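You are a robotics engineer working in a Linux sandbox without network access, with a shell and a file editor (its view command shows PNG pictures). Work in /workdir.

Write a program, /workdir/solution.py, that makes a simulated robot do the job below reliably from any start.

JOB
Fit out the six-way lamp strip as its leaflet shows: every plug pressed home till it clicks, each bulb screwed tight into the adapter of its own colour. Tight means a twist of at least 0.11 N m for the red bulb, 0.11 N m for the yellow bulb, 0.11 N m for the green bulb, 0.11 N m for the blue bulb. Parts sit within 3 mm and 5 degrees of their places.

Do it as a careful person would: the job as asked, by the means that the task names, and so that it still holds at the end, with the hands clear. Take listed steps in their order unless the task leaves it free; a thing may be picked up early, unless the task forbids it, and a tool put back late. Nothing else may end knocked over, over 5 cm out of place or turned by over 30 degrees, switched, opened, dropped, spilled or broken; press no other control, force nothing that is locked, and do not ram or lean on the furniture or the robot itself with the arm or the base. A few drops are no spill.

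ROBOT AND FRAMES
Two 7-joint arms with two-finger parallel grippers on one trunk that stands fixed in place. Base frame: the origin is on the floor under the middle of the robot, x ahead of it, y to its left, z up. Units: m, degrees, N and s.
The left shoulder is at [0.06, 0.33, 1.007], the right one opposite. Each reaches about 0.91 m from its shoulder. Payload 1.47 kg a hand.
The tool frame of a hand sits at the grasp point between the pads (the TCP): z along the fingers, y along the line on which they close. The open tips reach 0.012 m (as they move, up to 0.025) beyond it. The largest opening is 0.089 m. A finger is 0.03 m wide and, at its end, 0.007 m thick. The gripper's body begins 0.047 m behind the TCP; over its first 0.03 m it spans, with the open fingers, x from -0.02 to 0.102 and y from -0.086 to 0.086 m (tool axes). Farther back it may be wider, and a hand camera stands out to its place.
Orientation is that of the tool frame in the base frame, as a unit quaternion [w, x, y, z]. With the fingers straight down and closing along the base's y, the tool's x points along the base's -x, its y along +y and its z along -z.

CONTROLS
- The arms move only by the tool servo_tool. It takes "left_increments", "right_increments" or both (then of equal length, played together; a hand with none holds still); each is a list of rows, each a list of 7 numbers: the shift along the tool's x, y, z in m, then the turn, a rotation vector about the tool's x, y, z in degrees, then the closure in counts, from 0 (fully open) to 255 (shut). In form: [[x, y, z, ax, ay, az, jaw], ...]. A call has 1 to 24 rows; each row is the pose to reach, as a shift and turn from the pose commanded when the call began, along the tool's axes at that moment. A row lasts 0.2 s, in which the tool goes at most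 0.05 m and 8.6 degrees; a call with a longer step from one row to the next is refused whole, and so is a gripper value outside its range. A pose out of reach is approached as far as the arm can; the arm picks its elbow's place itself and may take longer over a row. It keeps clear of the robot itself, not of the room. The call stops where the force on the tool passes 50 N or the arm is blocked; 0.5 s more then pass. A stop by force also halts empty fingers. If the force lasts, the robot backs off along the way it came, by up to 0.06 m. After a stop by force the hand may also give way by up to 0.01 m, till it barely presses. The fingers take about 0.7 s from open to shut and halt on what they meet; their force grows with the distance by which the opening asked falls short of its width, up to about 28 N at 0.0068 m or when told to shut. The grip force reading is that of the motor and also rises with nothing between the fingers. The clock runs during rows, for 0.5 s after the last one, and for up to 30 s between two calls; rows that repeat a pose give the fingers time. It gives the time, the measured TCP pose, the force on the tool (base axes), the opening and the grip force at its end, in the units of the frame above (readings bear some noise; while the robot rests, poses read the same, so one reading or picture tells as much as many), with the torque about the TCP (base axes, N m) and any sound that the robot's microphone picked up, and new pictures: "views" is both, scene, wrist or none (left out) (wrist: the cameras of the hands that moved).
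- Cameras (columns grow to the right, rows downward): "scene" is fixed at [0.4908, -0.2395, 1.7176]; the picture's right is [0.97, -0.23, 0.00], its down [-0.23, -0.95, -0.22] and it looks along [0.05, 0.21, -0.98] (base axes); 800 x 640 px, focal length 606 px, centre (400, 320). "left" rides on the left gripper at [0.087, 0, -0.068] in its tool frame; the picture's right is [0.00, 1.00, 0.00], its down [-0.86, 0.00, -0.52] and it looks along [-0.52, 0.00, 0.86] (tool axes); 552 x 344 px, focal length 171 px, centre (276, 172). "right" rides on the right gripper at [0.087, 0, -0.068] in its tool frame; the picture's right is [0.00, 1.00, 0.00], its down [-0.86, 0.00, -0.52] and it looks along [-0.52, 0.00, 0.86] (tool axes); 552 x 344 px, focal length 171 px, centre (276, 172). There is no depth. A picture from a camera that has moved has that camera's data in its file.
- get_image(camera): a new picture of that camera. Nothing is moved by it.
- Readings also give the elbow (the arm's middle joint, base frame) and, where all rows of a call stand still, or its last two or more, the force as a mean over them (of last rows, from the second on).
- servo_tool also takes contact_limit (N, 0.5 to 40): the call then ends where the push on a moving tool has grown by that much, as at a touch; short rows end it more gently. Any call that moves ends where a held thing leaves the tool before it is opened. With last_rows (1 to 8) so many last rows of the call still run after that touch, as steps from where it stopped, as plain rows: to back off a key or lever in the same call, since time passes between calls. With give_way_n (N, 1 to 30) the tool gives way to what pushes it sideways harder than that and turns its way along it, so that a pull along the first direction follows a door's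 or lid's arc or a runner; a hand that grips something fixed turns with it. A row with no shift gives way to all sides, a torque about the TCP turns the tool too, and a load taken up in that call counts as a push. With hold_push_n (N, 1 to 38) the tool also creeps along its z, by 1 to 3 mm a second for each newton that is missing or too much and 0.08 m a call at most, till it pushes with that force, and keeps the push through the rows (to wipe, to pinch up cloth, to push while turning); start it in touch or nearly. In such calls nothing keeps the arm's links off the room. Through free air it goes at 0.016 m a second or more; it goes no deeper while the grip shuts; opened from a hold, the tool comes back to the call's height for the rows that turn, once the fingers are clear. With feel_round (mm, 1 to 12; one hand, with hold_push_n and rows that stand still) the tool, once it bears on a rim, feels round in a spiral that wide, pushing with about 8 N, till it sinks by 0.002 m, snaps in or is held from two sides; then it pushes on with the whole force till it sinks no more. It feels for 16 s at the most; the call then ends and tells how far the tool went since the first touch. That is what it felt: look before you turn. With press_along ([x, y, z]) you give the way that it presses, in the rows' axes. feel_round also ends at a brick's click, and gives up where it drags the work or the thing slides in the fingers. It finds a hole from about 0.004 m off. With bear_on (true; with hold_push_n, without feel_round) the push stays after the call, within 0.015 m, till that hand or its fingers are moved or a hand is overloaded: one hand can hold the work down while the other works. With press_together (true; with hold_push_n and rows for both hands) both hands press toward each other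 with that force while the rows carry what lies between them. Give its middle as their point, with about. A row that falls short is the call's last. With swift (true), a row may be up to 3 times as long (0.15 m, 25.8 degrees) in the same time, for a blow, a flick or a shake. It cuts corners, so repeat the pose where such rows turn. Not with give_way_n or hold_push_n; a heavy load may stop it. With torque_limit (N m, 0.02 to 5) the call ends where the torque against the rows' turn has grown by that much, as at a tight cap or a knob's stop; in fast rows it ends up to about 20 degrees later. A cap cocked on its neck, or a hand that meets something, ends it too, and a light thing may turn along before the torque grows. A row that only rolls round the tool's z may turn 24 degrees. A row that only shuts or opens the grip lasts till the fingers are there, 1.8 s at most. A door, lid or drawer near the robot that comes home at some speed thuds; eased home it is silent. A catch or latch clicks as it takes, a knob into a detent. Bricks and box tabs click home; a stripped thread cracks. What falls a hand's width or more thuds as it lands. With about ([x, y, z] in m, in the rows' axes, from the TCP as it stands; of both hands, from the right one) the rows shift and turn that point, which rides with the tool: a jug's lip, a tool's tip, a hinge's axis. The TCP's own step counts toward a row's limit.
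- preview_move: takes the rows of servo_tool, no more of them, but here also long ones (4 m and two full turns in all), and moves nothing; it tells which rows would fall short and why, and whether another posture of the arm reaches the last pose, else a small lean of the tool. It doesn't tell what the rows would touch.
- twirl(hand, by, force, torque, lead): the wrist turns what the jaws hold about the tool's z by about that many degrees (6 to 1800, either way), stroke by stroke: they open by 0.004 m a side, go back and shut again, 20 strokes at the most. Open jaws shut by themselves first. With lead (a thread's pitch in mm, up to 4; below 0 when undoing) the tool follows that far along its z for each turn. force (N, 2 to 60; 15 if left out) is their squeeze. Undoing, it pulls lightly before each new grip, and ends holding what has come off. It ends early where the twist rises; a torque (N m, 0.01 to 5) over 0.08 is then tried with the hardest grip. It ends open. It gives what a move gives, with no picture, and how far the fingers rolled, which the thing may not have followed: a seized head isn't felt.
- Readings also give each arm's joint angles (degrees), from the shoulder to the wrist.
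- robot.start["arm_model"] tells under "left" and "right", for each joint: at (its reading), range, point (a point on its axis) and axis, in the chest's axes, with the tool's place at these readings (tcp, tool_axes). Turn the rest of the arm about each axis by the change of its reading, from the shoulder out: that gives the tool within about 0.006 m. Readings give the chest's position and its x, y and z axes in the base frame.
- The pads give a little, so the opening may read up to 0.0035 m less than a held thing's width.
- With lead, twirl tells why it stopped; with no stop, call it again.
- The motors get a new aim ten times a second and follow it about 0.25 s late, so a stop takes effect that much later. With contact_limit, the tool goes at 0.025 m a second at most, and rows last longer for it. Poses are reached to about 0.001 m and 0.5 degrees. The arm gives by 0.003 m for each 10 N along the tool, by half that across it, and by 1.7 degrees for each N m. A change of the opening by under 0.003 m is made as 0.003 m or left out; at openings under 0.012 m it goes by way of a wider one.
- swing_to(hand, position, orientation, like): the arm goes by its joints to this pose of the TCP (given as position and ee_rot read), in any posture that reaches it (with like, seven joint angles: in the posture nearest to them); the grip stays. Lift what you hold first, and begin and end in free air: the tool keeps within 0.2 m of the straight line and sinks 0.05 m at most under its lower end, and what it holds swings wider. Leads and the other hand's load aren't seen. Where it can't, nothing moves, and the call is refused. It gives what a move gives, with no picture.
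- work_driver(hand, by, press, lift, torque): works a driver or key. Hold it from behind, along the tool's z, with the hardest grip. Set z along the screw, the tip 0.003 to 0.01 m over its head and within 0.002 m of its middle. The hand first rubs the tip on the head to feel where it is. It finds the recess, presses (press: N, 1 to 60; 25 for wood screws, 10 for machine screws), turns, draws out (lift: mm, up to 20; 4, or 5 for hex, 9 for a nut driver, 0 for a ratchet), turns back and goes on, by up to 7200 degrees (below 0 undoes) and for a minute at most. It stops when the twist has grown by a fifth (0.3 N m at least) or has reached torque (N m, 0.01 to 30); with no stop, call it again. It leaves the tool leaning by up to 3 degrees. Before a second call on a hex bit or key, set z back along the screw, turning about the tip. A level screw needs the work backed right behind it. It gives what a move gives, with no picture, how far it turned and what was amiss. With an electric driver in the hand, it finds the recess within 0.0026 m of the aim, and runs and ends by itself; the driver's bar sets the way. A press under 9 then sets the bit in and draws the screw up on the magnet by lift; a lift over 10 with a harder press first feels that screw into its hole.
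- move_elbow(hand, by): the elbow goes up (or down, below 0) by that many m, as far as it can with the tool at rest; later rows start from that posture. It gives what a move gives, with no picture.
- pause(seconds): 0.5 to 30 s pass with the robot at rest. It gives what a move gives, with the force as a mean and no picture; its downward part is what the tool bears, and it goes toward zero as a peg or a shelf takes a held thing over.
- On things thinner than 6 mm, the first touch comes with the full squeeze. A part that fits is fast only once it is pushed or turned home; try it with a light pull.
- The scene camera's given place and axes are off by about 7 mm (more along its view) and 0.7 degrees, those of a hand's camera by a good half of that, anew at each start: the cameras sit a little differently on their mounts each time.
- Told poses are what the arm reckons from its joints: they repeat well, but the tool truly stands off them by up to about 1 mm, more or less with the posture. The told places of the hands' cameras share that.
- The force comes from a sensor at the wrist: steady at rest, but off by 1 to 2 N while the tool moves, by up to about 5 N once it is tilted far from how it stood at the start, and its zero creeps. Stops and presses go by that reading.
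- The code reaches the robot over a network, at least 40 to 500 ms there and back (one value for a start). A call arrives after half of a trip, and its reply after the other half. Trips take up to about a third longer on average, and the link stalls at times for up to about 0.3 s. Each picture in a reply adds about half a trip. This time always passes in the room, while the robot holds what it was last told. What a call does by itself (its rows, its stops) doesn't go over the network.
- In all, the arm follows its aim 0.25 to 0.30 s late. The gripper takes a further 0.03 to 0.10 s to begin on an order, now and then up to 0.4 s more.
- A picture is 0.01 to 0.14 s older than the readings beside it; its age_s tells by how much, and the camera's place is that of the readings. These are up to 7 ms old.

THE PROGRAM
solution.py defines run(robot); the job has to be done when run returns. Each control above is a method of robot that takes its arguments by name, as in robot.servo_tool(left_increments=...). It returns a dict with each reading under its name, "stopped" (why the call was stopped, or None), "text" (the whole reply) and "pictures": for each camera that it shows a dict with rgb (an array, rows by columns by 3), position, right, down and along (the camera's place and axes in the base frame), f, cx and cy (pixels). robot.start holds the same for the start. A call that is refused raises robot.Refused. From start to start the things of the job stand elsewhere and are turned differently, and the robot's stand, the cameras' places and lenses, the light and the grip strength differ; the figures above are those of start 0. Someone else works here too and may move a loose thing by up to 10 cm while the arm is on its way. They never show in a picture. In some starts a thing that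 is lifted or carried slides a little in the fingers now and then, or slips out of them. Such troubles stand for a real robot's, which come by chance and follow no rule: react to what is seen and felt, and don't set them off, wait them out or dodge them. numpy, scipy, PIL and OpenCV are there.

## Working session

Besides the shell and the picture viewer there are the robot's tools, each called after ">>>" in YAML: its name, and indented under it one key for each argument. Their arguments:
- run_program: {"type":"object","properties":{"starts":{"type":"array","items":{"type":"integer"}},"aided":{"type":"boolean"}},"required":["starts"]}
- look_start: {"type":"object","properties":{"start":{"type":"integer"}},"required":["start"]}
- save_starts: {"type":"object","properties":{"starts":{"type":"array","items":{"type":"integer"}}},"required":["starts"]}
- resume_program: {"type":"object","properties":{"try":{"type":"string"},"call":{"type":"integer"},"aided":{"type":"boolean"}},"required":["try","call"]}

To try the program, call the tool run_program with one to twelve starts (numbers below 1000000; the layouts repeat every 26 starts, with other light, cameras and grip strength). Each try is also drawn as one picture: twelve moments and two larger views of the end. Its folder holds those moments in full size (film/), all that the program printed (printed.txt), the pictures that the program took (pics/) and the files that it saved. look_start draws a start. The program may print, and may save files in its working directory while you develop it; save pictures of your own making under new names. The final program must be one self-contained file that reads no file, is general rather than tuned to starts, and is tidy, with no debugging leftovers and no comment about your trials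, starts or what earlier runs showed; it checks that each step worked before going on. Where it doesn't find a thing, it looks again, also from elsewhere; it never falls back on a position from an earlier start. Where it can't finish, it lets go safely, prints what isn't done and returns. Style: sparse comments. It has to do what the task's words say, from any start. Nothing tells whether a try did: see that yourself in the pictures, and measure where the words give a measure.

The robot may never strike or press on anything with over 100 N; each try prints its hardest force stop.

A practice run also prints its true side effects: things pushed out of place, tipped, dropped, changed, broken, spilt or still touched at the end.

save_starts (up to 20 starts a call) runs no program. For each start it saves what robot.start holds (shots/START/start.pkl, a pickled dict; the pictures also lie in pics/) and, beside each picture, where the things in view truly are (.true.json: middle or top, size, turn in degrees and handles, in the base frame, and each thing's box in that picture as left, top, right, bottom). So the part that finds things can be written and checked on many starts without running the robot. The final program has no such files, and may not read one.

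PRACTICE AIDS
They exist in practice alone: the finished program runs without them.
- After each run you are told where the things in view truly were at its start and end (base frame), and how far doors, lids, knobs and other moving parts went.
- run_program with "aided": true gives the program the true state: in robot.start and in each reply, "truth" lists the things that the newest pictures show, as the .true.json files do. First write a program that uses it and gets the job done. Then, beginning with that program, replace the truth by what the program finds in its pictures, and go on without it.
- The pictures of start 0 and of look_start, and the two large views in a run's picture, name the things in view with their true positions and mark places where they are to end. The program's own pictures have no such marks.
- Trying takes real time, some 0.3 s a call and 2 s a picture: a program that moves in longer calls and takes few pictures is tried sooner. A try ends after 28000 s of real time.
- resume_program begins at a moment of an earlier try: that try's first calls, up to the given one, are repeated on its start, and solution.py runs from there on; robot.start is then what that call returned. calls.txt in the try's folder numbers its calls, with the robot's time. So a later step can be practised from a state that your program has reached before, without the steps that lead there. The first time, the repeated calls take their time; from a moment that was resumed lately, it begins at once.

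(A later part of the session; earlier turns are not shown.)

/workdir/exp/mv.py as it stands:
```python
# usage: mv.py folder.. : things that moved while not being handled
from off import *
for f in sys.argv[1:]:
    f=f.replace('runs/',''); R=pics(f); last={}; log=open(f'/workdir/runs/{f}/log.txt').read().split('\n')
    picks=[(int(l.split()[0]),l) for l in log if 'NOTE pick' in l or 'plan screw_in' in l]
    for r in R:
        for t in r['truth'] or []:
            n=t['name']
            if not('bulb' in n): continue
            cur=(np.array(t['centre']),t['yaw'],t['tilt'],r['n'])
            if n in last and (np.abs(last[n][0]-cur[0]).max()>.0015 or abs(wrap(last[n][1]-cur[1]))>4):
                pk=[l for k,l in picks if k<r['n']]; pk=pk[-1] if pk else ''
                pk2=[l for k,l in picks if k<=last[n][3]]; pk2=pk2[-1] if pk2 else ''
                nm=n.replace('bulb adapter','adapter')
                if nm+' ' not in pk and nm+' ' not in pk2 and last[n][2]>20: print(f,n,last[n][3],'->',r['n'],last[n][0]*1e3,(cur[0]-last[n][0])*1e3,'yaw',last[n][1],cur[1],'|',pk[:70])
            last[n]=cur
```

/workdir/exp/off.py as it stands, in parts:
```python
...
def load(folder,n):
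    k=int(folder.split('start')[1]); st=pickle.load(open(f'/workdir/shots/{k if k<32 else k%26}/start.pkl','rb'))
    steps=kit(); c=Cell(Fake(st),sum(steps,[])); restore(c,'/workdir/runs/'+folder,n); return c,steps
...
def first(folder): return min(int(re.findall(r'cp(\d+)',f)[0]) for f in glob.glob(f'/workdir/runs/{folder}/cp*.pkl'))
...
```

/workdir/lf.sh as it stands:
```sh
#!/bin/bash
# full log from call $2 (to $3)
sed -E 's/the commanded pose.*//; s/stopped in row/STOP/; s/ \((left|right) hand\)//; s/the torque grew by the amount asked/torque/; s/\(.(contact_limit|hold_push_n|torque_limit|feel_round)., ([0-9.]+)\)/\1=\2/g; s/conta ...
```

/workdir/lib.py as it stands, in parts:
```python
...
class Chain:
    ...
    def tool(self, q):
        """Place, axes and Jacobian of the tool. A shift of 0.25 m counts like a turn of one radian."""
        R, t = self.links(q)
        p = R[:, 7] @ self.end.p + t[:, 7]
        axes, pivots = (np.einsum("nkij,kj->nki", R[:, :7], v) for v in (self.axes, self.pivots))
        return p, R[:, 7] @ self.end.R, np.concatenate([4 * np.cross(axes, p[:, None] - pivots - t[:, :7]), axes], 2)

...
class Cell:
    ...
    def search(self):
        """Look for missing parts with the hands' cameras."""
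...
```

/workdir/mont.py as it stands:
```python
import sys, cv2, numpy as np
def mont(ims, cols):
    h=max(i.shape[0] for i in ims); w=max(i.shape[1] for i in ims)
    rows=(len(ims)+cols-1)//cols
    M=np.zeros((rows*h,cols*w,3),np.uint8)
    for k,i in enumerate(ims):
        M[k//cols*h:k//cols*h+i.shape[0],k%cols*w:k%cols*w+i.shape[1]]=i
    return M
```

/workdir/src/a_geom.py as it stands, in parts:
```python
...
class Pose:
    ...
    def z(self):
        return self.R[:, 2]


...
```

```bash
cd /workdir && export PYTHONPATH=$PYTHONPATH:exp OMP_NUM_THREADS=1; f(){ W=150 ./lf.sh $1 $2 $3 | grep -E "review|load|lower|push=[59]|inspect|NOTE|STOP" | sed -E 's/ g [0-9.]+//; s/ [lr] servo//' ; }; f 031_start33 236 270 | grep -v "cl=3"; echo; f 031_start33 382 392| grep -v "cl=3"; echo; f 031_start40 153 190 | grep -v "cl=3"; grep -E "yellow adapter" runs/031_start33/log.txt | grep -E "found|inspect|NOTE" | cut -c1-130 | awk '$1<500' | tail -12
```

```text
236 473 review yellow adapter [ 537.6 -116.9 776.2] tilt 0 ERR [ 0.6 0.1 -0.8] tilt 0 yaw -125.0 pins 0/0
236 473 inspect yellow adapter [ 537.6 -116.9 776.2] tilt 0 ERR [ 0.6 0.1 -0.8] tilt 0 yaw -125.0 pins 0/0
236 473 NOTE pick yellow adapter left cost 0.52 sl0 d11 op53 ->31
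239 478 review yellow adapter [ 537.4 -116.7 776.5] tilt 0 ERR [ 0.4 0.3 -0.5] tilt 0 yaw -125.0 pins 0/0
243 484 load [ 0. 0. 13.7] [ -0. 0. -57.3] yellow adapter [ 537.5 -118. 816. ] tilt 0 ERR [ 0.5 -1. -0. ] tilt 0 yaw -125.0 pins 0/0
245 486 load [ 0. 0. 13.7] [ -0. 0. -57.3] yellow adapter [610.5 118.9 826.1] tilt 0 ERR [ 0.5 -1.1 0.1] tilt 0 yaw -125.0 pins -0/0
247 489 lower -> 18.4
248 497.0 21 push=5 tl=0.06 [612.1 117.7 836.4] F [0.9,-0.5,4.1] T [0.0,-0.11,0.02] 
252 504 lower -> 18.4
253 511.1 21 push=5 tl=0.06 [612.5 114.5 836.4] F [0.3,-1.0,4.1] T [0.0,-0.05,0.01] 
257 518 lower -> 18.3
258 522.9 21 push=5 tl=0.06 [612.7 121. 836.5] F [0.3,-0.4,4.6] T [0.04,-0.08,0.02] 
262 529 lower -> 18.3
263 534.0 21 push=5 tl=0.06 [616. 117.9 836.4] F [0.0,-0.3,4.9] T [0.0,-0.01,0.02] 
267 540 lower -> 18.5
268 545.3 21 push=5 tl=0.06 [609.6 118. 836.6] F [-0.2,-0.4,4.6] T [0.04,0.01,0.02] 

382 764 NOTE pick yellow adapter left cost 0.99 sl-12 d3 op53 ->31
385 768 review yellow adapter [473.9 58.7 775.9] tilt 0 ERR [ 0.9 0.7 -1.1] tilt 0 yaw -140.0 pins -45/-0
389 774 load [ 1.7 0. 21.4] [-12. -0. -56.] yellow adapter [474. 58.6 815.4] tilt 0 ERR [ 0. 0.6 -0.6] tilt 0 yaw -140.0 pins -45/-0
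391 776 load [ 1.7 0. 21.4] [-12. -0. -56.] yellow adapter [610.6 119.2 825.5] tilt 0 ERR [ 0.6 0.2 -0.5] tilt 0 yaw -95.0 pins -0/0

153 349 review blue adapter [589.9 -62.4 775.8] tilt 0 ERR [-0.1 0.6 -1.2] tilt 0 yaw -97.0 pins 0/0
153 349 inspect blue adapter [589.9 -62.4 775.8] tilt 0 ERR [-0.1 0.6 -1.2] tilt 0 yaw -97.0 pins 0/0
153 349 NOTE pick blue adapter left cost 0.93 sl24 d10 op53 ->31
156 356 review blue adapter [589.8 -62.4 775.8] tilt 0 ERR [-0.2 0.6 -1.2] tilt 0 yaw -97.0 pins 0/-0
160 363 load [-0.1 0. 13.8] [ 23.3 -0. -52.3] blue adapter [588.8 -63.3 815.5] tilt 0 ERR [-1.2 0.7 -1.5] tilt 0 yaw -97.0 pins -0/-0
163 366 load [-0.1 0. 13.8] [ 23.3 -0. -52.3] blue adapter [744.8 -17.7 826.2] tilt 0 ERR [-1.2 0.3 -0.8] tilt 0 yaw -97.0 pins -0/-0
165 371 lower -> 17.7
166 375.7 21 push=5 tl=0.06 [742.8 -13.2 834.5] F [0.8,0.5,4.4] T [-0.1,-0.09,0.02] 
170 383 lower -> 17.6
171 388.3 21 push=5 tl=0.06 [741.6 -17.6 834.3] F [-0.4,0.5,0.9] T [-0.06,-0.09,0.03] STOP 13: torque; 
172 390.3 6 push=9 tl=0.1 [742.8 -18.6 834.2] F [-1.3,1.8,8.0] T [0.03,-0.03,0.02] 
176 397 lower -> 17.6
177 405.6 21 push=5 tl=0.06 [742.6 -10.9 834.3] F [0.2,0.1,4.5] T [-0.16,-0.09,0.07] 
181 413 lower -> 17.8
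182 419.0 21 push=5 tl=0.06 [745.5 -13.2 834.2] F [-0.1,0.3,5.2] T [-0.2,-0.11,0.06] 
186 426 lower -> 17.6
187 430.9 21 push=5 tl=0.06 [738.3 -15.7 834.3] F [-0.7,0.8,0.7] T [-0.1,-0.01,0.02] STOP 13: torque; 
188 432.9 6 push=9 tl=0.1 [739.8 -16.1 834.3] F [-2.2,2.1,8.2] T [-0.13,0.07,-0.01] 
10 15   found yellow adapter [ 537.1 -116.6  775.2] tilt 0 ERR [ 0.1  0.4 -1.8] tilt 0 yaw -125.0 pins -0/-0
74 131   found yellow adapter [ 537.3 -116.3  775.9] tilt 0 ERR [ 0.3  0.7 -1.1] tilt 0 yaw -125.0 pins -0/0
236 473   found yellow adapter [ 537.6 -116.9  776.1] tilt 0 ERR [ 0.6  0.1 -0.9] tilt 0 yaw -125.0 pins 0/0
236 473  inspect yellow adapter [ 537.6 -116.9  776.2] tilt 0 ERR [ 0.6  0.1 -0.8] tilt 0 yaw -125.0 pins 0/0
236 473 NOTE pick yellow adapter left cost 0.52 sl0 d11 op53 ->31
280 562   found yellow adapter [473.9  58.3 775.9] tilt 1 ERR [ 0.9  0.3 -1.1] tilt 0 yaw -140.0 pins -45/-0
382 764 NOTE pick yellow adapter left cost 0.99 sl-12 d3 op53 ->31
426 855   found yellow adapter [474.3  57.4 775.9] tilt 1 ERR [ 0.3  0.4 -1.1] tilt 0 yaw 175.0 pins -0/0
426 855 NOTE pick yellow adapter left cost 1.88 sl-12 d-1 op53 ->31
```

```bash
cd /workdir && export PYTHONPATH=$PYTHONPATH:exp OMP_NUM_THREADS=1; cat > exp/st.py <<'E'
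# per run: pin searches (spots used, slant), screw strokes / stops / final twist
import sys,re
for f in sys.argv[1:]:
    out=[];cur=None
    for l in open(f+'/log.txt'):
        if 'NOTE pick' in l and '->31' in l: cur=dict(k='P',sl=re.search(r'sl(-?\d+)',l)[1],n=0,stop=0,r='x'); out.append(cur)
        elif 'plan screw_in' in l: cur=dict(k='S',sl=re.search(r'slant (-?\d+)',l)[1],n=0,stop=0,r='x'); out.append(cur)
        elif 'NOTE pick' in l: cur=None
        elif cur and cur['k']=='P':
            cur['n']+="'hold_push_n', 5" in l; cur['stop']+="'hold_push_n', 9" in l
            if 'snap' in l: cur['r']=re.search(r"push_n', (\d+)",l)[1] if 'push_n' in l else '?'
        elif cur:
            cur['n']+="'torque_limit'" in l; cur['stop']+='torque grew' in l
            if ' twist ' in l: cur['r']=l.split()[-1]
    print(f[5:],' '.join(f"{c['k']}{c['sl']}:{c['n']}/{c['stop']}/{c['r']}" for c in out if c['n']))
E
python3 exp/st.py runs/030_* runs/031_*; cat > exp/t31.py <<'E'
from off import *
for f in sys.argv[1:]:
    c,_=load(f,first(f)); D={'l':[],'r':[]}
    for l in open(f'/workdir/runs/{f}/log.txt'):
        m=re.match(r'\s+\d+ [\d.]+ ([lr]) swing .* g ([\d.]+) F (\[.*?\]) T (\[.*?\]) \[(.*?)\]',l)
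        if m and float(m[2])>47.5 and not 70<float(m[2])<82: D[m[1]].append((eval(m[3]),eval(m[4]),np.radians(np.array(m[5].split(),float))))
    for h in c.hands:
        d=D[h.name[0]]
        if len(d)<25: continue
        F,T,q=(np.array(a) for a in zip(*d)); R=h.chain.tool(q)[1]; z=R[:,:,2]
        fit=lambda A,y:(lambda x:(x,(y-A@x).std(0)))(np.linalg.lstsq(A,y,rcond=None)[0])
        one=np.ones((len(F),1)); x,e=fit(np.c_[one,z],F); x2,e2=fit(np.c_[one,R.reshape(-1,9)],F); x3,e3=fit(np.c_[one,1+z[:,2:]],F); x4,e4=fit(np.c_[one,np.arccos(-z[:,2:])],F)
        cr=np.cross(-z,F); L=(cr*T).sum()/(cr*cr).sum()
        with np.printoptions(precision=2): print(f,h.name,len(F),'Fstd',F.std(0),'z',e,'R',e2,'cos',e3,x3[1],'ang',e4,'| L %.3f'%L,'Tstd',T.std(0),(T-L*cr).std(0))
E
python3 exp/t31.py 031_start70 031_start33 031_start40 030_start31
```

```text
030_start27 P0:1/1/26 P12:1/1/26 P0:1/1/26 P0:1/1/26 P0:1/1/26 P12:1/1/26
030_start31 P0:1/1/26 P12:1/1/26 P0:1/1/26 P-36:1/1/26 P12:1/1/26 P-12:1/1/26
030_start44 P0:1/1/26 P12:1/1/26 P0:1/1/26 P0:1/1/26 P0:1/1/26 P24:1/1/26
030_start48 P12:1/1/26 P12:3/1/26 P0:1/1/26 P0:1/1/26 P12:1/1/26 P24:1/1/26
031_start33 P12:1/1/26 P12:1/1/32 P0:1/1/26 P0:5/0/x P24:1/1/32 P0:1/1/26 P-12:5/0/x P-12:1/1/26
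031_start35 P0:1/1/26 P-12:1/1/26 P0:1/1/26 P0:1/1/26 P0:1/1/26 P12:1/1/26
031_start40 P12:1/1/26 P12:1/1/26 P0:1/1/26 P24:5/2/x P0:1/1/26 P24:5/2/x P0:3/1/26 P36:1/1/26
031_start70 P0:3/1/26 P-12:1/1/26 P0:1/1/26 P0:1/1/26 P24:1/1/26 P-12:1/1/26
031_start70 left 66 Fstd [0.25 0.32 0.29] z [0.18 0.16 0.2 ] R [0.18 0.15 0.18] cos [0.22 0.29 0.28] [ 1.25 -1.45  0.48] ang [0.23 0.3  0.28] | L 0.143 Tstd [0.05 0.03 0.02] [0.01 0.01 0.01]
031_start70 right 37 Fstd [0.43 0.78 0.48] z [0.27 0.33 0.32] R [0.25 0.3  0.28] cos [0.4  0.69 0.48] [-1.66 -4.46 -0.2 ] ang [0.41 0.7  0.47] | L 0.146 Tstd [0.1  0.06 0.04] [0.02 0.02 0.02]
031_start33 left 48 Fstd [0.31 0.25 0.3 ] z [0.22 0.24 0.26] R [0.2  0.22 0.23] cos [0.3  0.25 0.3 ] [ 1.01 -0.58  0.36] ang [0.3  0.25 0.3 ] | L 0.142 Tstd [0.04 0.05 0.02] [0.01 0.02 0.02]
031_start33 right 71 Fstd [0.48 0.27 0.33] z [0.28 0.25 0.24] R [0.28 0.23 0.24] cos [0.48 0.27 0.33] [-0.81 -0.61 -0.04] ang [0.47 0.27 0.33] | L 0.142 Tstd [0.05 0.07 0.03] [0.02 0.02 0.02]
031_start40 left 42 Fstd [0.34 0.37 0.25] z [0.25 0.31 0.24] R [0.23 0.28 0.21] cos [0.33 0.35 0.25] [ 0.75  1.17 -0.03] ang [0.33 0.35 0.25] | L 0.140 Tstd [0.06 0.04 0.05] [0.04 0.01 0.03]
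031_start40 right 48 Fstd [0.39 0.42 0.29] z [0.36 0.33 0.28] R [0.35 0.3  0.27] cos [0.39 0.41 0.29] [ 0.03 -0.44  0.44] ang [0.39 0.41 0.29] | L 0.141 Tstd [0.06 0.06 0.02] [0.01 0.01 0.02]
030_start31 right 93 Fstd [0.52 0.23 0.34] z [0.14 0.2  0.15] R [0.14 0.18 0.14] cos [0.5  0.22 0.34] [-1.35 -0.51  0.39] ang [0.5  0.22 0.34] | L 0.160 Tstd [0.04 0.07 0.04] [0.01 0.01 0.01]
```

```bash
cd /workdir && export PYTHONPATH=$PYTHONPATH:exp OMP_NUM_THREADS=1; python3 exp/mv.py runs/031_* | cut -c1-190; W=150 ./lf.sh 031_start33 21 70 | grep -E "review|load|lower|NOTE|SETB|STOP" | sed -E 's/ g [0-9.]+//; s/ [lr] servo//' | grep -v "cl=3" | head -30; grep -B12 "SETBACK the red adapter" runs/031_start70/log.txt | grep -E "NOTE|review|load|SETB|look" | cut -c1-150; python3 exp/pv.py 031_start33:28,32
```

```text
031_start33 yellow bulb 239 -> 243 [ 437. -109.  749.] [-11.  -5.   0.] yaw -67.0 -134.0 | 236 473 NOTE pick yellow adapter left cost 0.52 sl0 d11 op53 ->31
031_start33 yellow bulb 243 -> 245 [ 426. -114.  749.] [-7. -5.  0.] yaw -134.0 -138.0 | 236 473 NOTE pick yellow adapter left cost 0.52 sl0 d11 op53 ->31
031_start35 red bulb 53 -> 57 [342.  29. 749.] [-18.  -3.   0.] yaw -87.0 -158.0 | 48 112 NOTE pick night light left cost 1.00 sl0 d6 op59 ->31
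031_start35 red bulb 57 -> 59 [324.  26. 749.] [-4. -1.  0.] yaw -158.0 -159.0 | 48 112 NOTE pick night light left cost 1.00 sl0 d6 op59 ->31
031_start35 yellow bulb 191 -> 195 [483. 178. 773.] [-26.  -1.   0.] yaw 19.0 150.0 | 187 402 NOTE pick yellow adapter left cost 0.78 sl90 d11 op53 ->14
031_start70 green bulb 38 -> 42 [612.  63. 749.] [-3. -1.  0.] yaw -65.0 -106.0 | 35 96 NOTE pick yellow adapter left cost 6.16 sl114 d-3 op46 ->14
031_start70 red bulb adapter 183 -> 187 [397.  -5. 750.] [-60.  65.   1.] yaw 135.0 -138.0 | 178 372 NOTE pick yellow adapter left cost 0.87 sl0 d10 op53 ->31
21 53 NOTE pick green bulb left cost 3.71 sl66 d3 op57 ->23
24 58 review green bulb [284.5 100.4 747.8] tilt 78 ERR [0.5 1.4 0.8] tilt 70 yaw 139.0 pins 3/0
28 64 load [-1.2 -0.2 20. ] [ 52.6 0. -22.8] green bulb [283.9 100.7 788.7] tilt 79 ERR [-0.1 1.7 1.7] tilt 70 yaw 140.0 pins 3/0
32 70 load [-0.8 -0.1 19.9] [ 52.7 -0.3 -22.5] green bulb [473.4 57.2 802.2] tilt 1 ERR [-0.6 2.2 -0.8] tilt 9 yaw 126.0 pins 15/-0
33 72 lower -> 21.6
35 75 lower -> 17.0
37 78 lower -> 22.2
39 82 lower -> 8.1
41 85 lower -> 22.7
43 88 lower -> 20.6
45 91 lower -> 21.5
47 93 SETBACK the green bulb does not go in
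49 94 load [-0.8 -0.1 19.9] [ 52.9 -1. -22.1] green bulb [473.3 57.7 803. ] tilt 1 ERR [-0.7 2.7 -1. ] tilt 9 yaw 126.0 pins 15/-1
50 96 lower -> 20.3
52 100 lower -> 16.4
54 103 lower -> 21.5
56 106 lower -> 7.7
58 110 lower -> 22.1
60 113 lower -> 19.7
62 116 lower -> 20.8
68 122 load [-0.2 -0.1 18.8] [ 52.9 -1. -22. ] green bulb [417.7 98.9 799.5] tilt 78 ERR [-0.3 0.9 2.5] tilt 70 yaw 152.0 pins 42/-14
69 124 lower -> 5.2
200 410  look 43 drift [ 0.1  0.1 -0.3]
202 416  look 62 drift [-0.3  0.3 -0.2]
202 416 SETBACK the red adapter is not where it was
```

```bash
cd /workdir && ls && wc -l src/*.py
```

```text
build.py
exp
lf.sh
lg.sh
lib.py
mont.py
pics
runs
seq.sh
shots
solution.py
src
start0
sub.py
tmp
  111 src/a_geom.py
  260 src/b_solids.py
  238 src/c_vision.py
  229 src/d_parts.py
  134 src/e_arm.py
  106 src/f_hand.py
  149 src/g_plan.py
  237 src/h_cell.py
  273 src/i_handling.py
  167 src/j_job.py
 1904 total
```

```bash
cd /workdir && cat src/i_handling.py
```

```text
# ---------------------------------------------------------------- handling

TIGHT = 0.155


def hole_goal(cell, part):
    sites = [cell.bench.rack @ Pose(p - (0 if part.shape.pins else HOLE_DEPTH) * EZ) for p in HOLES]
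    free = [s for s in sites if clearance(s.p + np.outer([0.02, 0.045], EZ), 0.026, cell.others(part), 0.01) > 0
            and not (part.pose and np.linalg.norm(s.p - part.pose.p) < 0.008)]
    return Goal(free, side_holds(part, TOP_SLANTS if part.pose and part.upright else SIDE_SLANTS),
                PIN_LENGTH if part.shape.pins else HOLE_DEPTH)


def mouth_goal(cell, part):
    return Goal([cell.adapter(part).mouth()], side_holds(part, TOP_SLANTS if part.upright else STEM_SLANTS), THREAD_DEPTH)


def socket_goal(cell, part):
    homes = [cell.bench.strip @ level(*(SOCKETS[k] - SOCKET_DEPTH * EZ), SOCKET_TURN) for k in part.sockets]
    free = [h for h in homes if all(np.linalg.norm(h.p - p.pose.p) > 0.025 for p in cell.others(part))]
    return Goal(free, side_holds(part, TOP_SLANTS), PIN_LENGTH + SOCKET_DEPTH - 0.005, keyed=True, sweep=30)


def rest_goal(cell, part, others=None):
    """The roomiest places to lay a part down on the rack, away from its holes."""
    shape, rack = part.shape, cell.bench.rack
    others = cell.others(part) if others is None else others
    sites = [laid(part, rack.at([x + way * (shape.grip - (shape.top + shape.foot) / 2), y, shape.radius]),
                  bearing(way * rack.R[:, 0])).pose for x in (-0.156, 0, 0.156) for y in (-0.03, 0.03) for way in (1, -1)]
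    axis = np.outer(np.linspace(shape.foot + 0.01, shape.top - 0.01, 4), EZ)
    room = clearance(np.array([site.at(axis) for site in sites]), shape.radius, others, 0.03)
    return Goal([site for site, r in zip(sites, room) if r > max(0.008, room.max() - 0.006)],
                [*side_holds(part, ANY_SLANTS, ANY_DEPTHS), *end_holds(part)], 0.014)


def holding(hand):
    return -0.006 < hand.gap - hand.load.width < 0.003


def centred(load):
    """The load once the jaws have drawn it to their middle."""
    shape, pose = load.shape, load.pose
    if load.endwise:
        return load.moved(pose.shifted(-load.span.mean() * EY))
    centre = load.centre * [1, 0, 1]
    axis = unit(centre - pose.p if load.kind == "bulb" else pose.z * [1, 0, 1])
    return load.moved(along(centre - shape.grip * axis, axis, pose.R[:, 0]))


def secure(hand):
    """Whether the pads still bear on the load's full width."""
    x, _, z = hand.load.pose.at(np.outer(np.linspace(*hand.load.shape.waist, 20), EZ)).T
    return ((np.abs(x) < 0.013) & (z < tip_reach(hand.gap) + 0.001)).mean() > 0.12


def grasp(cell, plan):
    """Shut the fingers on the part where it is. Gives the arm's drift there."""
    hand, part = plan.hand, plan.part
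    planned = part.moved(part.pose)
    cell.take_turn(hand)
    hand.set_gap(plan.opening)
    cell.go(hand, plan.posture)
    view = cell.look(hand)
    cell.review(part)
    swivel = Rotation.align_vectors([part.pose.z], [planned.pose.z])[0].as_matrix()
    tool = Pose(part.centre + swivel @ (plan.tool.p - planned.centre), swivel @ plan.tool.R)
    if np.linalg.norm(tool.p - plan.tool.p) > 0.012:
        raise Setback(f"the {part.name} has moved")
    aim = view.drift.inverse() @ tool
    hand.follow([aim @ Pose(-back * EZ) for back in np.linspace(APPROACH - 0.004, 0, 11)] + [aim], contact_limit=6)
    if np.linalg.norm(hand.pose.p - aim.p) < 0.004:
        hand.set_gap(0)
    hand.load = centred(part.moved((view.drift @ hand.pose).inverse() @ part.pose))
    if hand.jaw < 255 or not holding(hand):
        hand.load = None
        hand.set_gap(plan.opening)
        hand.move(hand.aim @ Pose(-APPROACH * EZ), 0.01)
        raise Setback(f"the fingers did not get hold of the {part.name}")
    hand.part, part.pose, cell.views = part, None, []
    return view.drift


def pick(cell, plan):
    hand, name = plan.hand, plan.part.name
    grasp(cell, plan)
    hand.rise(LIFT)
    check_load(cell, hand)
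    if not (plan.goal.lying or secure(hand)):
        put_down_here(cell, hand)
        raise Setback(f"the {name} was sliding out of the fingers")


def check_load(cell, hand):
    """Measure how the part sits in the hand. Gives the arm's drift."""
    if not holding(hand):
        raise Setback(f"the {hand.load.name} slipped from the fingers")
    view = cell.look(hand)
    if hand.load.endwise:
        return view.drift
    seen = fit_load(view, hand.load)
    # Seen from its top, a plug's depth and lean show less exactly than they are known from the grasp.
    slack = 0.004 if seen.shape.pins and hand.load.pose.z[2] < -0.75 else 0
    if seen.score > 0.35 and np.linalg.norm(seen.tip - hand.load.tip) > slack:
        hand.load.pose = seen.pose
    return view.drift


def bring(cell, hand, goal):
    """Bring the load above one of the goal's sites. Gives the pose it is to have there."""
    solids = cell.obstacles()
    seats = [s for s in goal.seats(hand.load, solids) if not goal.keyed or s[3] % 180 == 0]
    seats = within_reach(hand, seats, 30)
    if seats:
        q, cost = hand.chain.postures([goal.station(*s[1:3]) for s in seats], hand.q, solids)
        cost += effort(hand.q, q) + np.array([[s[0] + np.linalg.norm(s[1].p - hand.pose.p)] for s in seats])
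        for i, k in zip(*np.unravel_index(np.argsort(cost, axis=None)[:5], cost.shape)):
            if np.isfinite(cost[i, k]):
                with suppress(NoWay):
                    cell.go(hand, q[i, k])
                    return seats[i][2]
    raise NoWay(f"no way to bring the {hand.load.name} to its place")


def carry(cell, hand, goal):
    """As bring, but again if the load shifts on the way. Also gives the arm's drift at the site."""
    for _ in range(3):
        before = hand.load.moved(hand.load.pose)
        pose, drift = bring(cell, hand, goal), check_load(cell, hand)
        if angle_between(before.pose.z, hand.load.pose.z) < 8 and np.linalg.norm(before.centre - hand.load.centre) < 0.007:
            return pose, drift
    raise Setback(f"the {hand.load.name} keeps sliding in the fingers")


def lower(hand, seat, gently_at, last=-0.004):
    """Go down to the seat until something is felt, slowly near the given heights. Gives the height left."""
    hand.ease()
    height, poses = (hand.aim.p - seat.p)[2], []
    while not poses or height > last and len(poses) < 24:
        above = min([height - h - 0.0035 for h in gently_at if h - 0.004 < height] + [1])
        height -= np.clip(above, 0.0012, 0.005)
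        poses.append(seat.shifted(height * EZ))
    hand.follow(poses, contact_limit=3)
    return (hand.pose.p - seat.p)[2]


def let_go(cell, hand, pose):
    shape = hand.load.shape
    hand.set_gap(loose_gap(hand.load))
    hand.part.pose, hand.part, hand.load, cell.views = pose, None, None, []
    hand.rise(shape.top - shape.grip + 0.028)


def put_down_here(cell, hand):
    hand.part.inspected = False
    low = hand.aim.shifted((cell.bench.table + hand.load.shape.radius - hand.aim.at(hand.load.centre)[2]) * EZ)
    for _ in range(3):
        if lower(hand, low, []) < 0 or hand.readings["stopped"]:
            break
    let_go(cell, hand, hand.pose @ hand.load.pose)


def lay_down(cell, hand, goal):
    pose, drift = carry(cell, hand, goal)
    hand.part.rests, hand.part.inspected = hand.part.rests + 1, False
    lower(hand, drift.inverse() @ pose @ hand.load.pose.inverse(), [0], -0.006)
    let_go(cell, hand, pose)


def set_in(cell, hand, goal):
    """Stand the load in a hole, trying beside it where its foot catches on the rim. Gives its pose there."""
    pose, drift = carry(cell, hand, goal)
    seat = drift.inverse() @ pose @ hand.load.pose.inverse()
    outward = unit(np.cross(seat.R[:, 1], EZ))
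    if hand.load.shape.pins:
        probes = [k * 2.4 * pose.R[:, 0] for k in (0, 1, -1, 2, -2)] + [k * outward for k in (4, -4, 7, -7)]
    else:
        probes = [k * outward for k in (0, 4, -4, 9, -9)] + [k * seat.R[:, 1] for k in (3, -3)]
    for shift in probes:
        if lower(hand, seat.shifted(shift * MM), [goal.depth, 0]) < 0.006:
            return pose
        hand.rise(max(0.004, seat.p[2] + goal.depth + 0.003 - hand.pose.p[2]))
    hand.rise(0.01)
    raise Setback(f"the {hand.load.name} does not go in")


def stand_up(cell, hand, goal):
    let_go(cell, hand, set_in(cell, hand, goal))


def find_holes(hand, home):
    """Twist the plug on the socket's floor, at one spot after another, until its pins drop in."""
    def height():
        return (hand.pose @ hand.load.pose).p[2] - home.p[2]

    for x, y in ((0, 0), (0, -3), (0, 3), (3, 0), (-3, 0)):
        seat = home @ level(x * MM, y * MM, 0, 20) @ hand.load.pose.inverse()
        hand.move(seat.shifted((PIN_LENGTH + 0.005) * EZ))
        floor = lower(hand, seat, [PIN_LENGTH, PIN_LENGTH - 0.004], PIN_LENGTH - 0.008)
        if not hand.press(5, np.linspace(0, 40, 21), torque_limit=0.06, give_way_n=2):
            hand.press(9, [-2, -4, -6, -6, -6, -6], torque_limit=0.1, give_way_n=2)
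            if height() < floor - 0.0035 or height() < PIN_LENGTH - 0.0045:
                return True
        hand.rise(PIN_LENGTH + 0.005 - height())
    return False


def plug_in(cell, hand, goal):
    part, (pose, drift) = hand.part, carry(cell, hand, goal)
    if not find_holes(hand, drift.inverse() @ pose):
        part.pins_known = False
        raise Setback(f"the pins of the {part.name} do not find their holes")
    for force in (26, 32, 38):
        hand.press(force, np.clip(-15 * hand.twist(), -5, 5) * np.minimum(np.arange(1, 9) / 2, 1), give_way_n=3)
        if hand.heard("snap"):
            let_go(cell, hand, pose)
            return cell.fitted.append(part)
    hand.rise(goal.depth + HOVER)
    raise Setback(f"the {part.name} did not click")


def tighten(hand, centre):
    """Turn on in small steps. True once the twist is there, False if it does not come."""
    rest, step = hand.twist(), 3
    for _ in range(6):
        hand.follow([about(centre, EZ, -step * t) @ hand.aim for t in (0.5, 1, 1, 1)])
        missing = TIGHT - (hand.twist() - rest)
        if missing < 0:
            return True
        step = np.clip(100 * missing + 2, 2, 6)
    return False


def screw_in(cell, plan):
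    hand, part, sweep = plan.hand, plan.part, plan.goal.sweep
    drift = grasp(cell, plan)
    middle = hand.pose
    centre = middle.at(hand.load.centre)
    stand = along(centre - part.shape.grip * EZ, EZ)
    hand.load.pose = middle.inverse() @ stand
    turned, span, resists, tight = 0, sweep, False, False
    try:
        while turned < 1.5 * THREAD_TURN:
            before = hand.pose
            if resists:
                tight, resists = tighten(hand, centre), False
            else:
                angles = np.linspace(0, span, 1 + int(np.ceil(span / 6.5)))[1:]
                resists = not hand.press(3 + 3 * min(part.tries, 2), angles, torque_limit=0.06, give_way_n=2)
            turned -= Rotation.from_matrix(hand.pose.R @ before.R.T).as_rotvec(degrees=True)[2] - 5 * resists
            if tight:
                break
            hand.set_gap(loose_gap(hand.load))
            hand.move((about(centre, EZ, sweep) @ middle).shifted(-THREAD_LEAD * min(turned, THREAD_TURN) / 360 * EZ))
            hand.set_gap(0)
            span = 2 * sweep
            if not holding(hand):
                break
    finally:
        let_go(cell, hand, drift @ stand.shifted(-THREAD_LEAD * min(turned, THREAD_TURN) / 360 * EZ))
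    if not tight:
        raise Setback(f"the {part.name} does not get tight")
    cell.fitted.append(part)


def unload(cell, hand):
    """Put down what the hand still holds: in a hole, on the rack, or else where it is."""
    for goal, action in ((hole_goal, stand_up), (rest_goal, lay_down)):
        if hand.load and holding(hand):
            with suppress(Setback):
                action(cell, hand, goal(cell, hand.part))
    if hand.load and holding(hand):
        put_down_here(cell, hand)
    hand.part = hand.load = None
```

```bash
cd /workdir && cat src/f_hand.py src/a_geom.py
```

```text
class Setback(Exception):
    """A step did not work; the job looks again and goes on."""


class NoWay(Setback):
    pass


class Hand:
    def __init__(self, robot, name, readings):
        self.robot, self.name, self.readings = robot, name, readings
        self.chain = Chain(robot.start, name)
        self.aim, self.jaw = self.pose, self.counts(self.gap)
        self.lens = self.pose.inverse() @ View(robot.start["pictures"][name], name).told
        self.part = self.load = None
        self.parked = self.pressing = False

    def read(self, what):
        return np.array(self.readings[f"{self.name}_{what}"])

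    @property
    def pose(self):
        return Pose(self.read("position"), Rotation.from_quat(np.roll(self.read("ee_rot"), -1)).as_matrix())

    @property
    def q(self):
        return np.radians(self.read("joint angles"))

    @property
    def gap(self):
        return float(self.read("finger_gap"))

    @staticmethod
    def counts(gap):
        return float(np.clip(255 * (1 - gap / FULL_GAP), 0, 255))

    def call(self, control, goal=None, **arguments):
        """Run a control. True if it ran to its end and, given a goal, came there."""
        try:
            reply = getattr(self.robot, control)(**arguments)
        except self.robot.Refused as refusal:
            raise NoWay(f"a move was refused: {refusal}") from None
        self.readings.update(reply)
        arrived = not reply["stopped"] and (goal is None or np.linalg.norm(self.pose.p - goal.p) < 0.005)
        self.aim = goal if arrived and goal else self.pose
        return arrived

    def follow(self, poses, **options):
        self.ease()
        steps = [self.aim.inverse() @ pose for pose in poses]
        rows = [[*s.p, *Rotation.from_matrix(s.R).as_rotvec(degrees=True), self.jaw] for s in steps]
        return self.call("servo_tool", poses[-1], views="none",
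                         **{f"{self.name}_increments": np.array(rows).tolist()}, **options)

    def move(self, goal, step=0.03, **options):
        self.ease()
        shift, twist = goal.p - self.aim.p, Rotation.from_matrix(goal.R @ self.aim.R.T).as_rotvec()
        count = int(min(24, 1 + max(np.linalg.norm(shift) / step, np.linalg.norm(twist) / 0.13)))
        return self.follow([Pose(self.aim.p + t * shift, spin(t * twist) @ self.aim.R)
                            for t in np.arange(1, count + 1) / count], **options)

    def press(self, force, angles, **options):
        """Push along the load's axis while turning it clockwise about that axis."""
        down = -self.load.pose.z
        rows = [[0, 0, 0, *(down * a), self.jaw] for a in angles]
        self.pressing = self.call("servo_tool", views="none", about=self.load.centre.tolist(), hold_push_n=force,
                                  press_along=down.tolist(), **{f"{self.name}_increments": np.array(rows).tolist()},
                                  **options)
        return self.pressing

    def ease(self):
        """Take back a push, which else lingers in the commanded pose."""
        if self.pressing:
            self.press(1, [0] * (4 + int(np.linalg.norm(self.read("force")) / 4)), give_way_n=1)
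            self.pressing = False

    def twist(self):
        """The torque with which the load resists a clockwise turn about its axis."""
        axis, lever = self.pose.R @ self.load.pose.z, self.pose.R @ self.load.centre
        return axis @ (self.read("wrist_torque") - np.cross(lever, self.read("force")))

    def heard(self, sound):
        return any(line.startswith("heard") and sound in line for line in self.readings["text"].splitlines())

    def rise(self, by):
        self.ease()
        return self.move(self.aim.shifted(by * EZ), 0.02)

    def set_gap(self, gap):
        self.ease()
        if abs(self.counts(gap) - self.jaw) > 1:
            self.jaw = self.counts(gap)
            self.follow([self.aim])

    def swing(self, q):
        p, R, _ = self.chain.tool(q[None])
        self.ease()
        self.parked = False
        if not self.call("swing_to", Pose(p[0], R[0]), hand=self.name, position=p[0].tolist(),
                         orientation=np.roll(Rotation.from_matrix(R[0]).as_quat(), 1).tolist(),
                         like=np.degrees(q).tolist()):
            raise Setback("the arm was held up")

    def look(self, mount):
        picture = self.robot.get_image(camera=self.name)["pictures"][self.name]
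        return View(picture, self.name, mount, self.lens.inverse(), self.gap)
"""Fit out the six-way lamp strip: night lights, adapters, then the bulbs, in the leaflet's order."""
from contextlib import suppress
from functools import lru_cache
from itertools import product

import cv2
import numpy as np
from scipy.ndimage import map_coordinates
from scipy.spatial.transform import Rotation

MM = 1e-3
EX, EY, EZ = np.eye(3)

# The kit's measures. Rack and strip frames: origin mid top face, x along, y toward the leaflet.
RACK_HALF, RACK_HEIGHT = np.array([204, 67.5]) * MM, 25 * MM
HOLES = np.array([[x, y, 0] for y in (-40, 40) for x in (-86, 86)]) * MM
SLOTS = np.array([[x, y, 0] for y in (-40, 40) for x in (-172, 0, 172)]) * MM
HOLE_RADIUS, SLOT_HALF = 13.55 * MM, np.array([12, 2.6]) * MM
TABLE_CORNER = np.array([-248, -136]) * MM
STRIP_HALF, STRIP_HEIGHT = np.array([196, 27]) * MM, 50 * MM
SOCKETS = np.array([[64 * (i - 2.5), 0, 0] for i in range(6)]) * MM
SOCKET_RADIUS, SOCKET_DEPTH, SOCKET_TURN = 19.2 * MM, 17 * MM, 45.0
PIN_SPREAD, PIN_LENGTH, PIN_HOLE_RADIUS = 9.5 * MM, 19 * MM, 2.45 * MM
HOLE_DEPTH, THREAD_DEPTH, THREAD_LEAD, THREAD_TURN = 23 * MM, 13.7 * MM, 3.6 * MM, 720
FULL_GAP = 88.8 * MM


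def unit(v):
    v = np.asarray(v, float)
    return v / np.maximum(np.linalg.norm(v, axis=-1, keepdims=True), 1e-12)


def dot(a, b):
    return (a * b).sum(-1)


def grid(*ticks):
    return np.stack(np.meshgrid(*ticks), -1).reshape(-1, len(ticks))


def turn(axis, degrees):
    return Rotation.from_rotvec(np.radians(degrees) * unit(axis)).as_matrix()


def spin(vector):
    return Rotation.from_rotvec(vector).as_matrix()


def heading(degrees):
    a = np.radians(degrees)
    return np.stack([np.cos(a), np.sin(a), 0 * a], -1)


def bearing(v):
    return np.degrees(np.arctan2(v[1], v[0]))


def wrap(degrees, period=360):
    return (degrees + period / 2) % period - period / 2


def angle_between(a, b):
    return np.degrees(np.arccos(np.clip(dot(unit(a), unit(b)), -1, 1)))


class Pose:
    def __init__(self, p, R=np.eye(3)):
        self.p, self.R = np.array(p, float), np.array(R, float)

    def __matmul__(self, other):
        return Pose(self.at(other.p), self.R @ other.R)

    def at(self, points):
        return np.asarray(points) @ self.R.T + self.p

    def local(self, points):
        return (np.asarray(points) - self.p) @ self.R

    def inverse(self):
        return Pose(-self.p @ self.R, self.R.T)

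    def shifted(self, by):
        return Pose(self.p + by, self.R)

    def nudged(self, x):
        return self @ Pose(x[:3], spin(x[3:6]))

    def as_nudge(self):
        return np.r_[self.p, Rotation.from_matrix(self.R).as_rotvec()]

    @property
    def z(self):
        return self.R[:, 2]


def level(x, y, z, yaw):
    return Pose([x, y, z], turn(EZ, yaw))


def about(centre, axis, degrees):
    R = turn(axis, degrees)
    return Pose(centre - R @ centre, R)


def along(p, axis, side=EX):
    """The pose at p whose z is the axis and whose x is nearest to side."""
    z = unit(axis)
    if abs(unit(side) @ z) > 0.99:
        side = np.cross(z, EY if abs(z[1]) < 0.7 else EX)
    x = unit(side - (side @ z) * z)
    return Pose(p, np.c_[x, np.cross(z, x), z])
```

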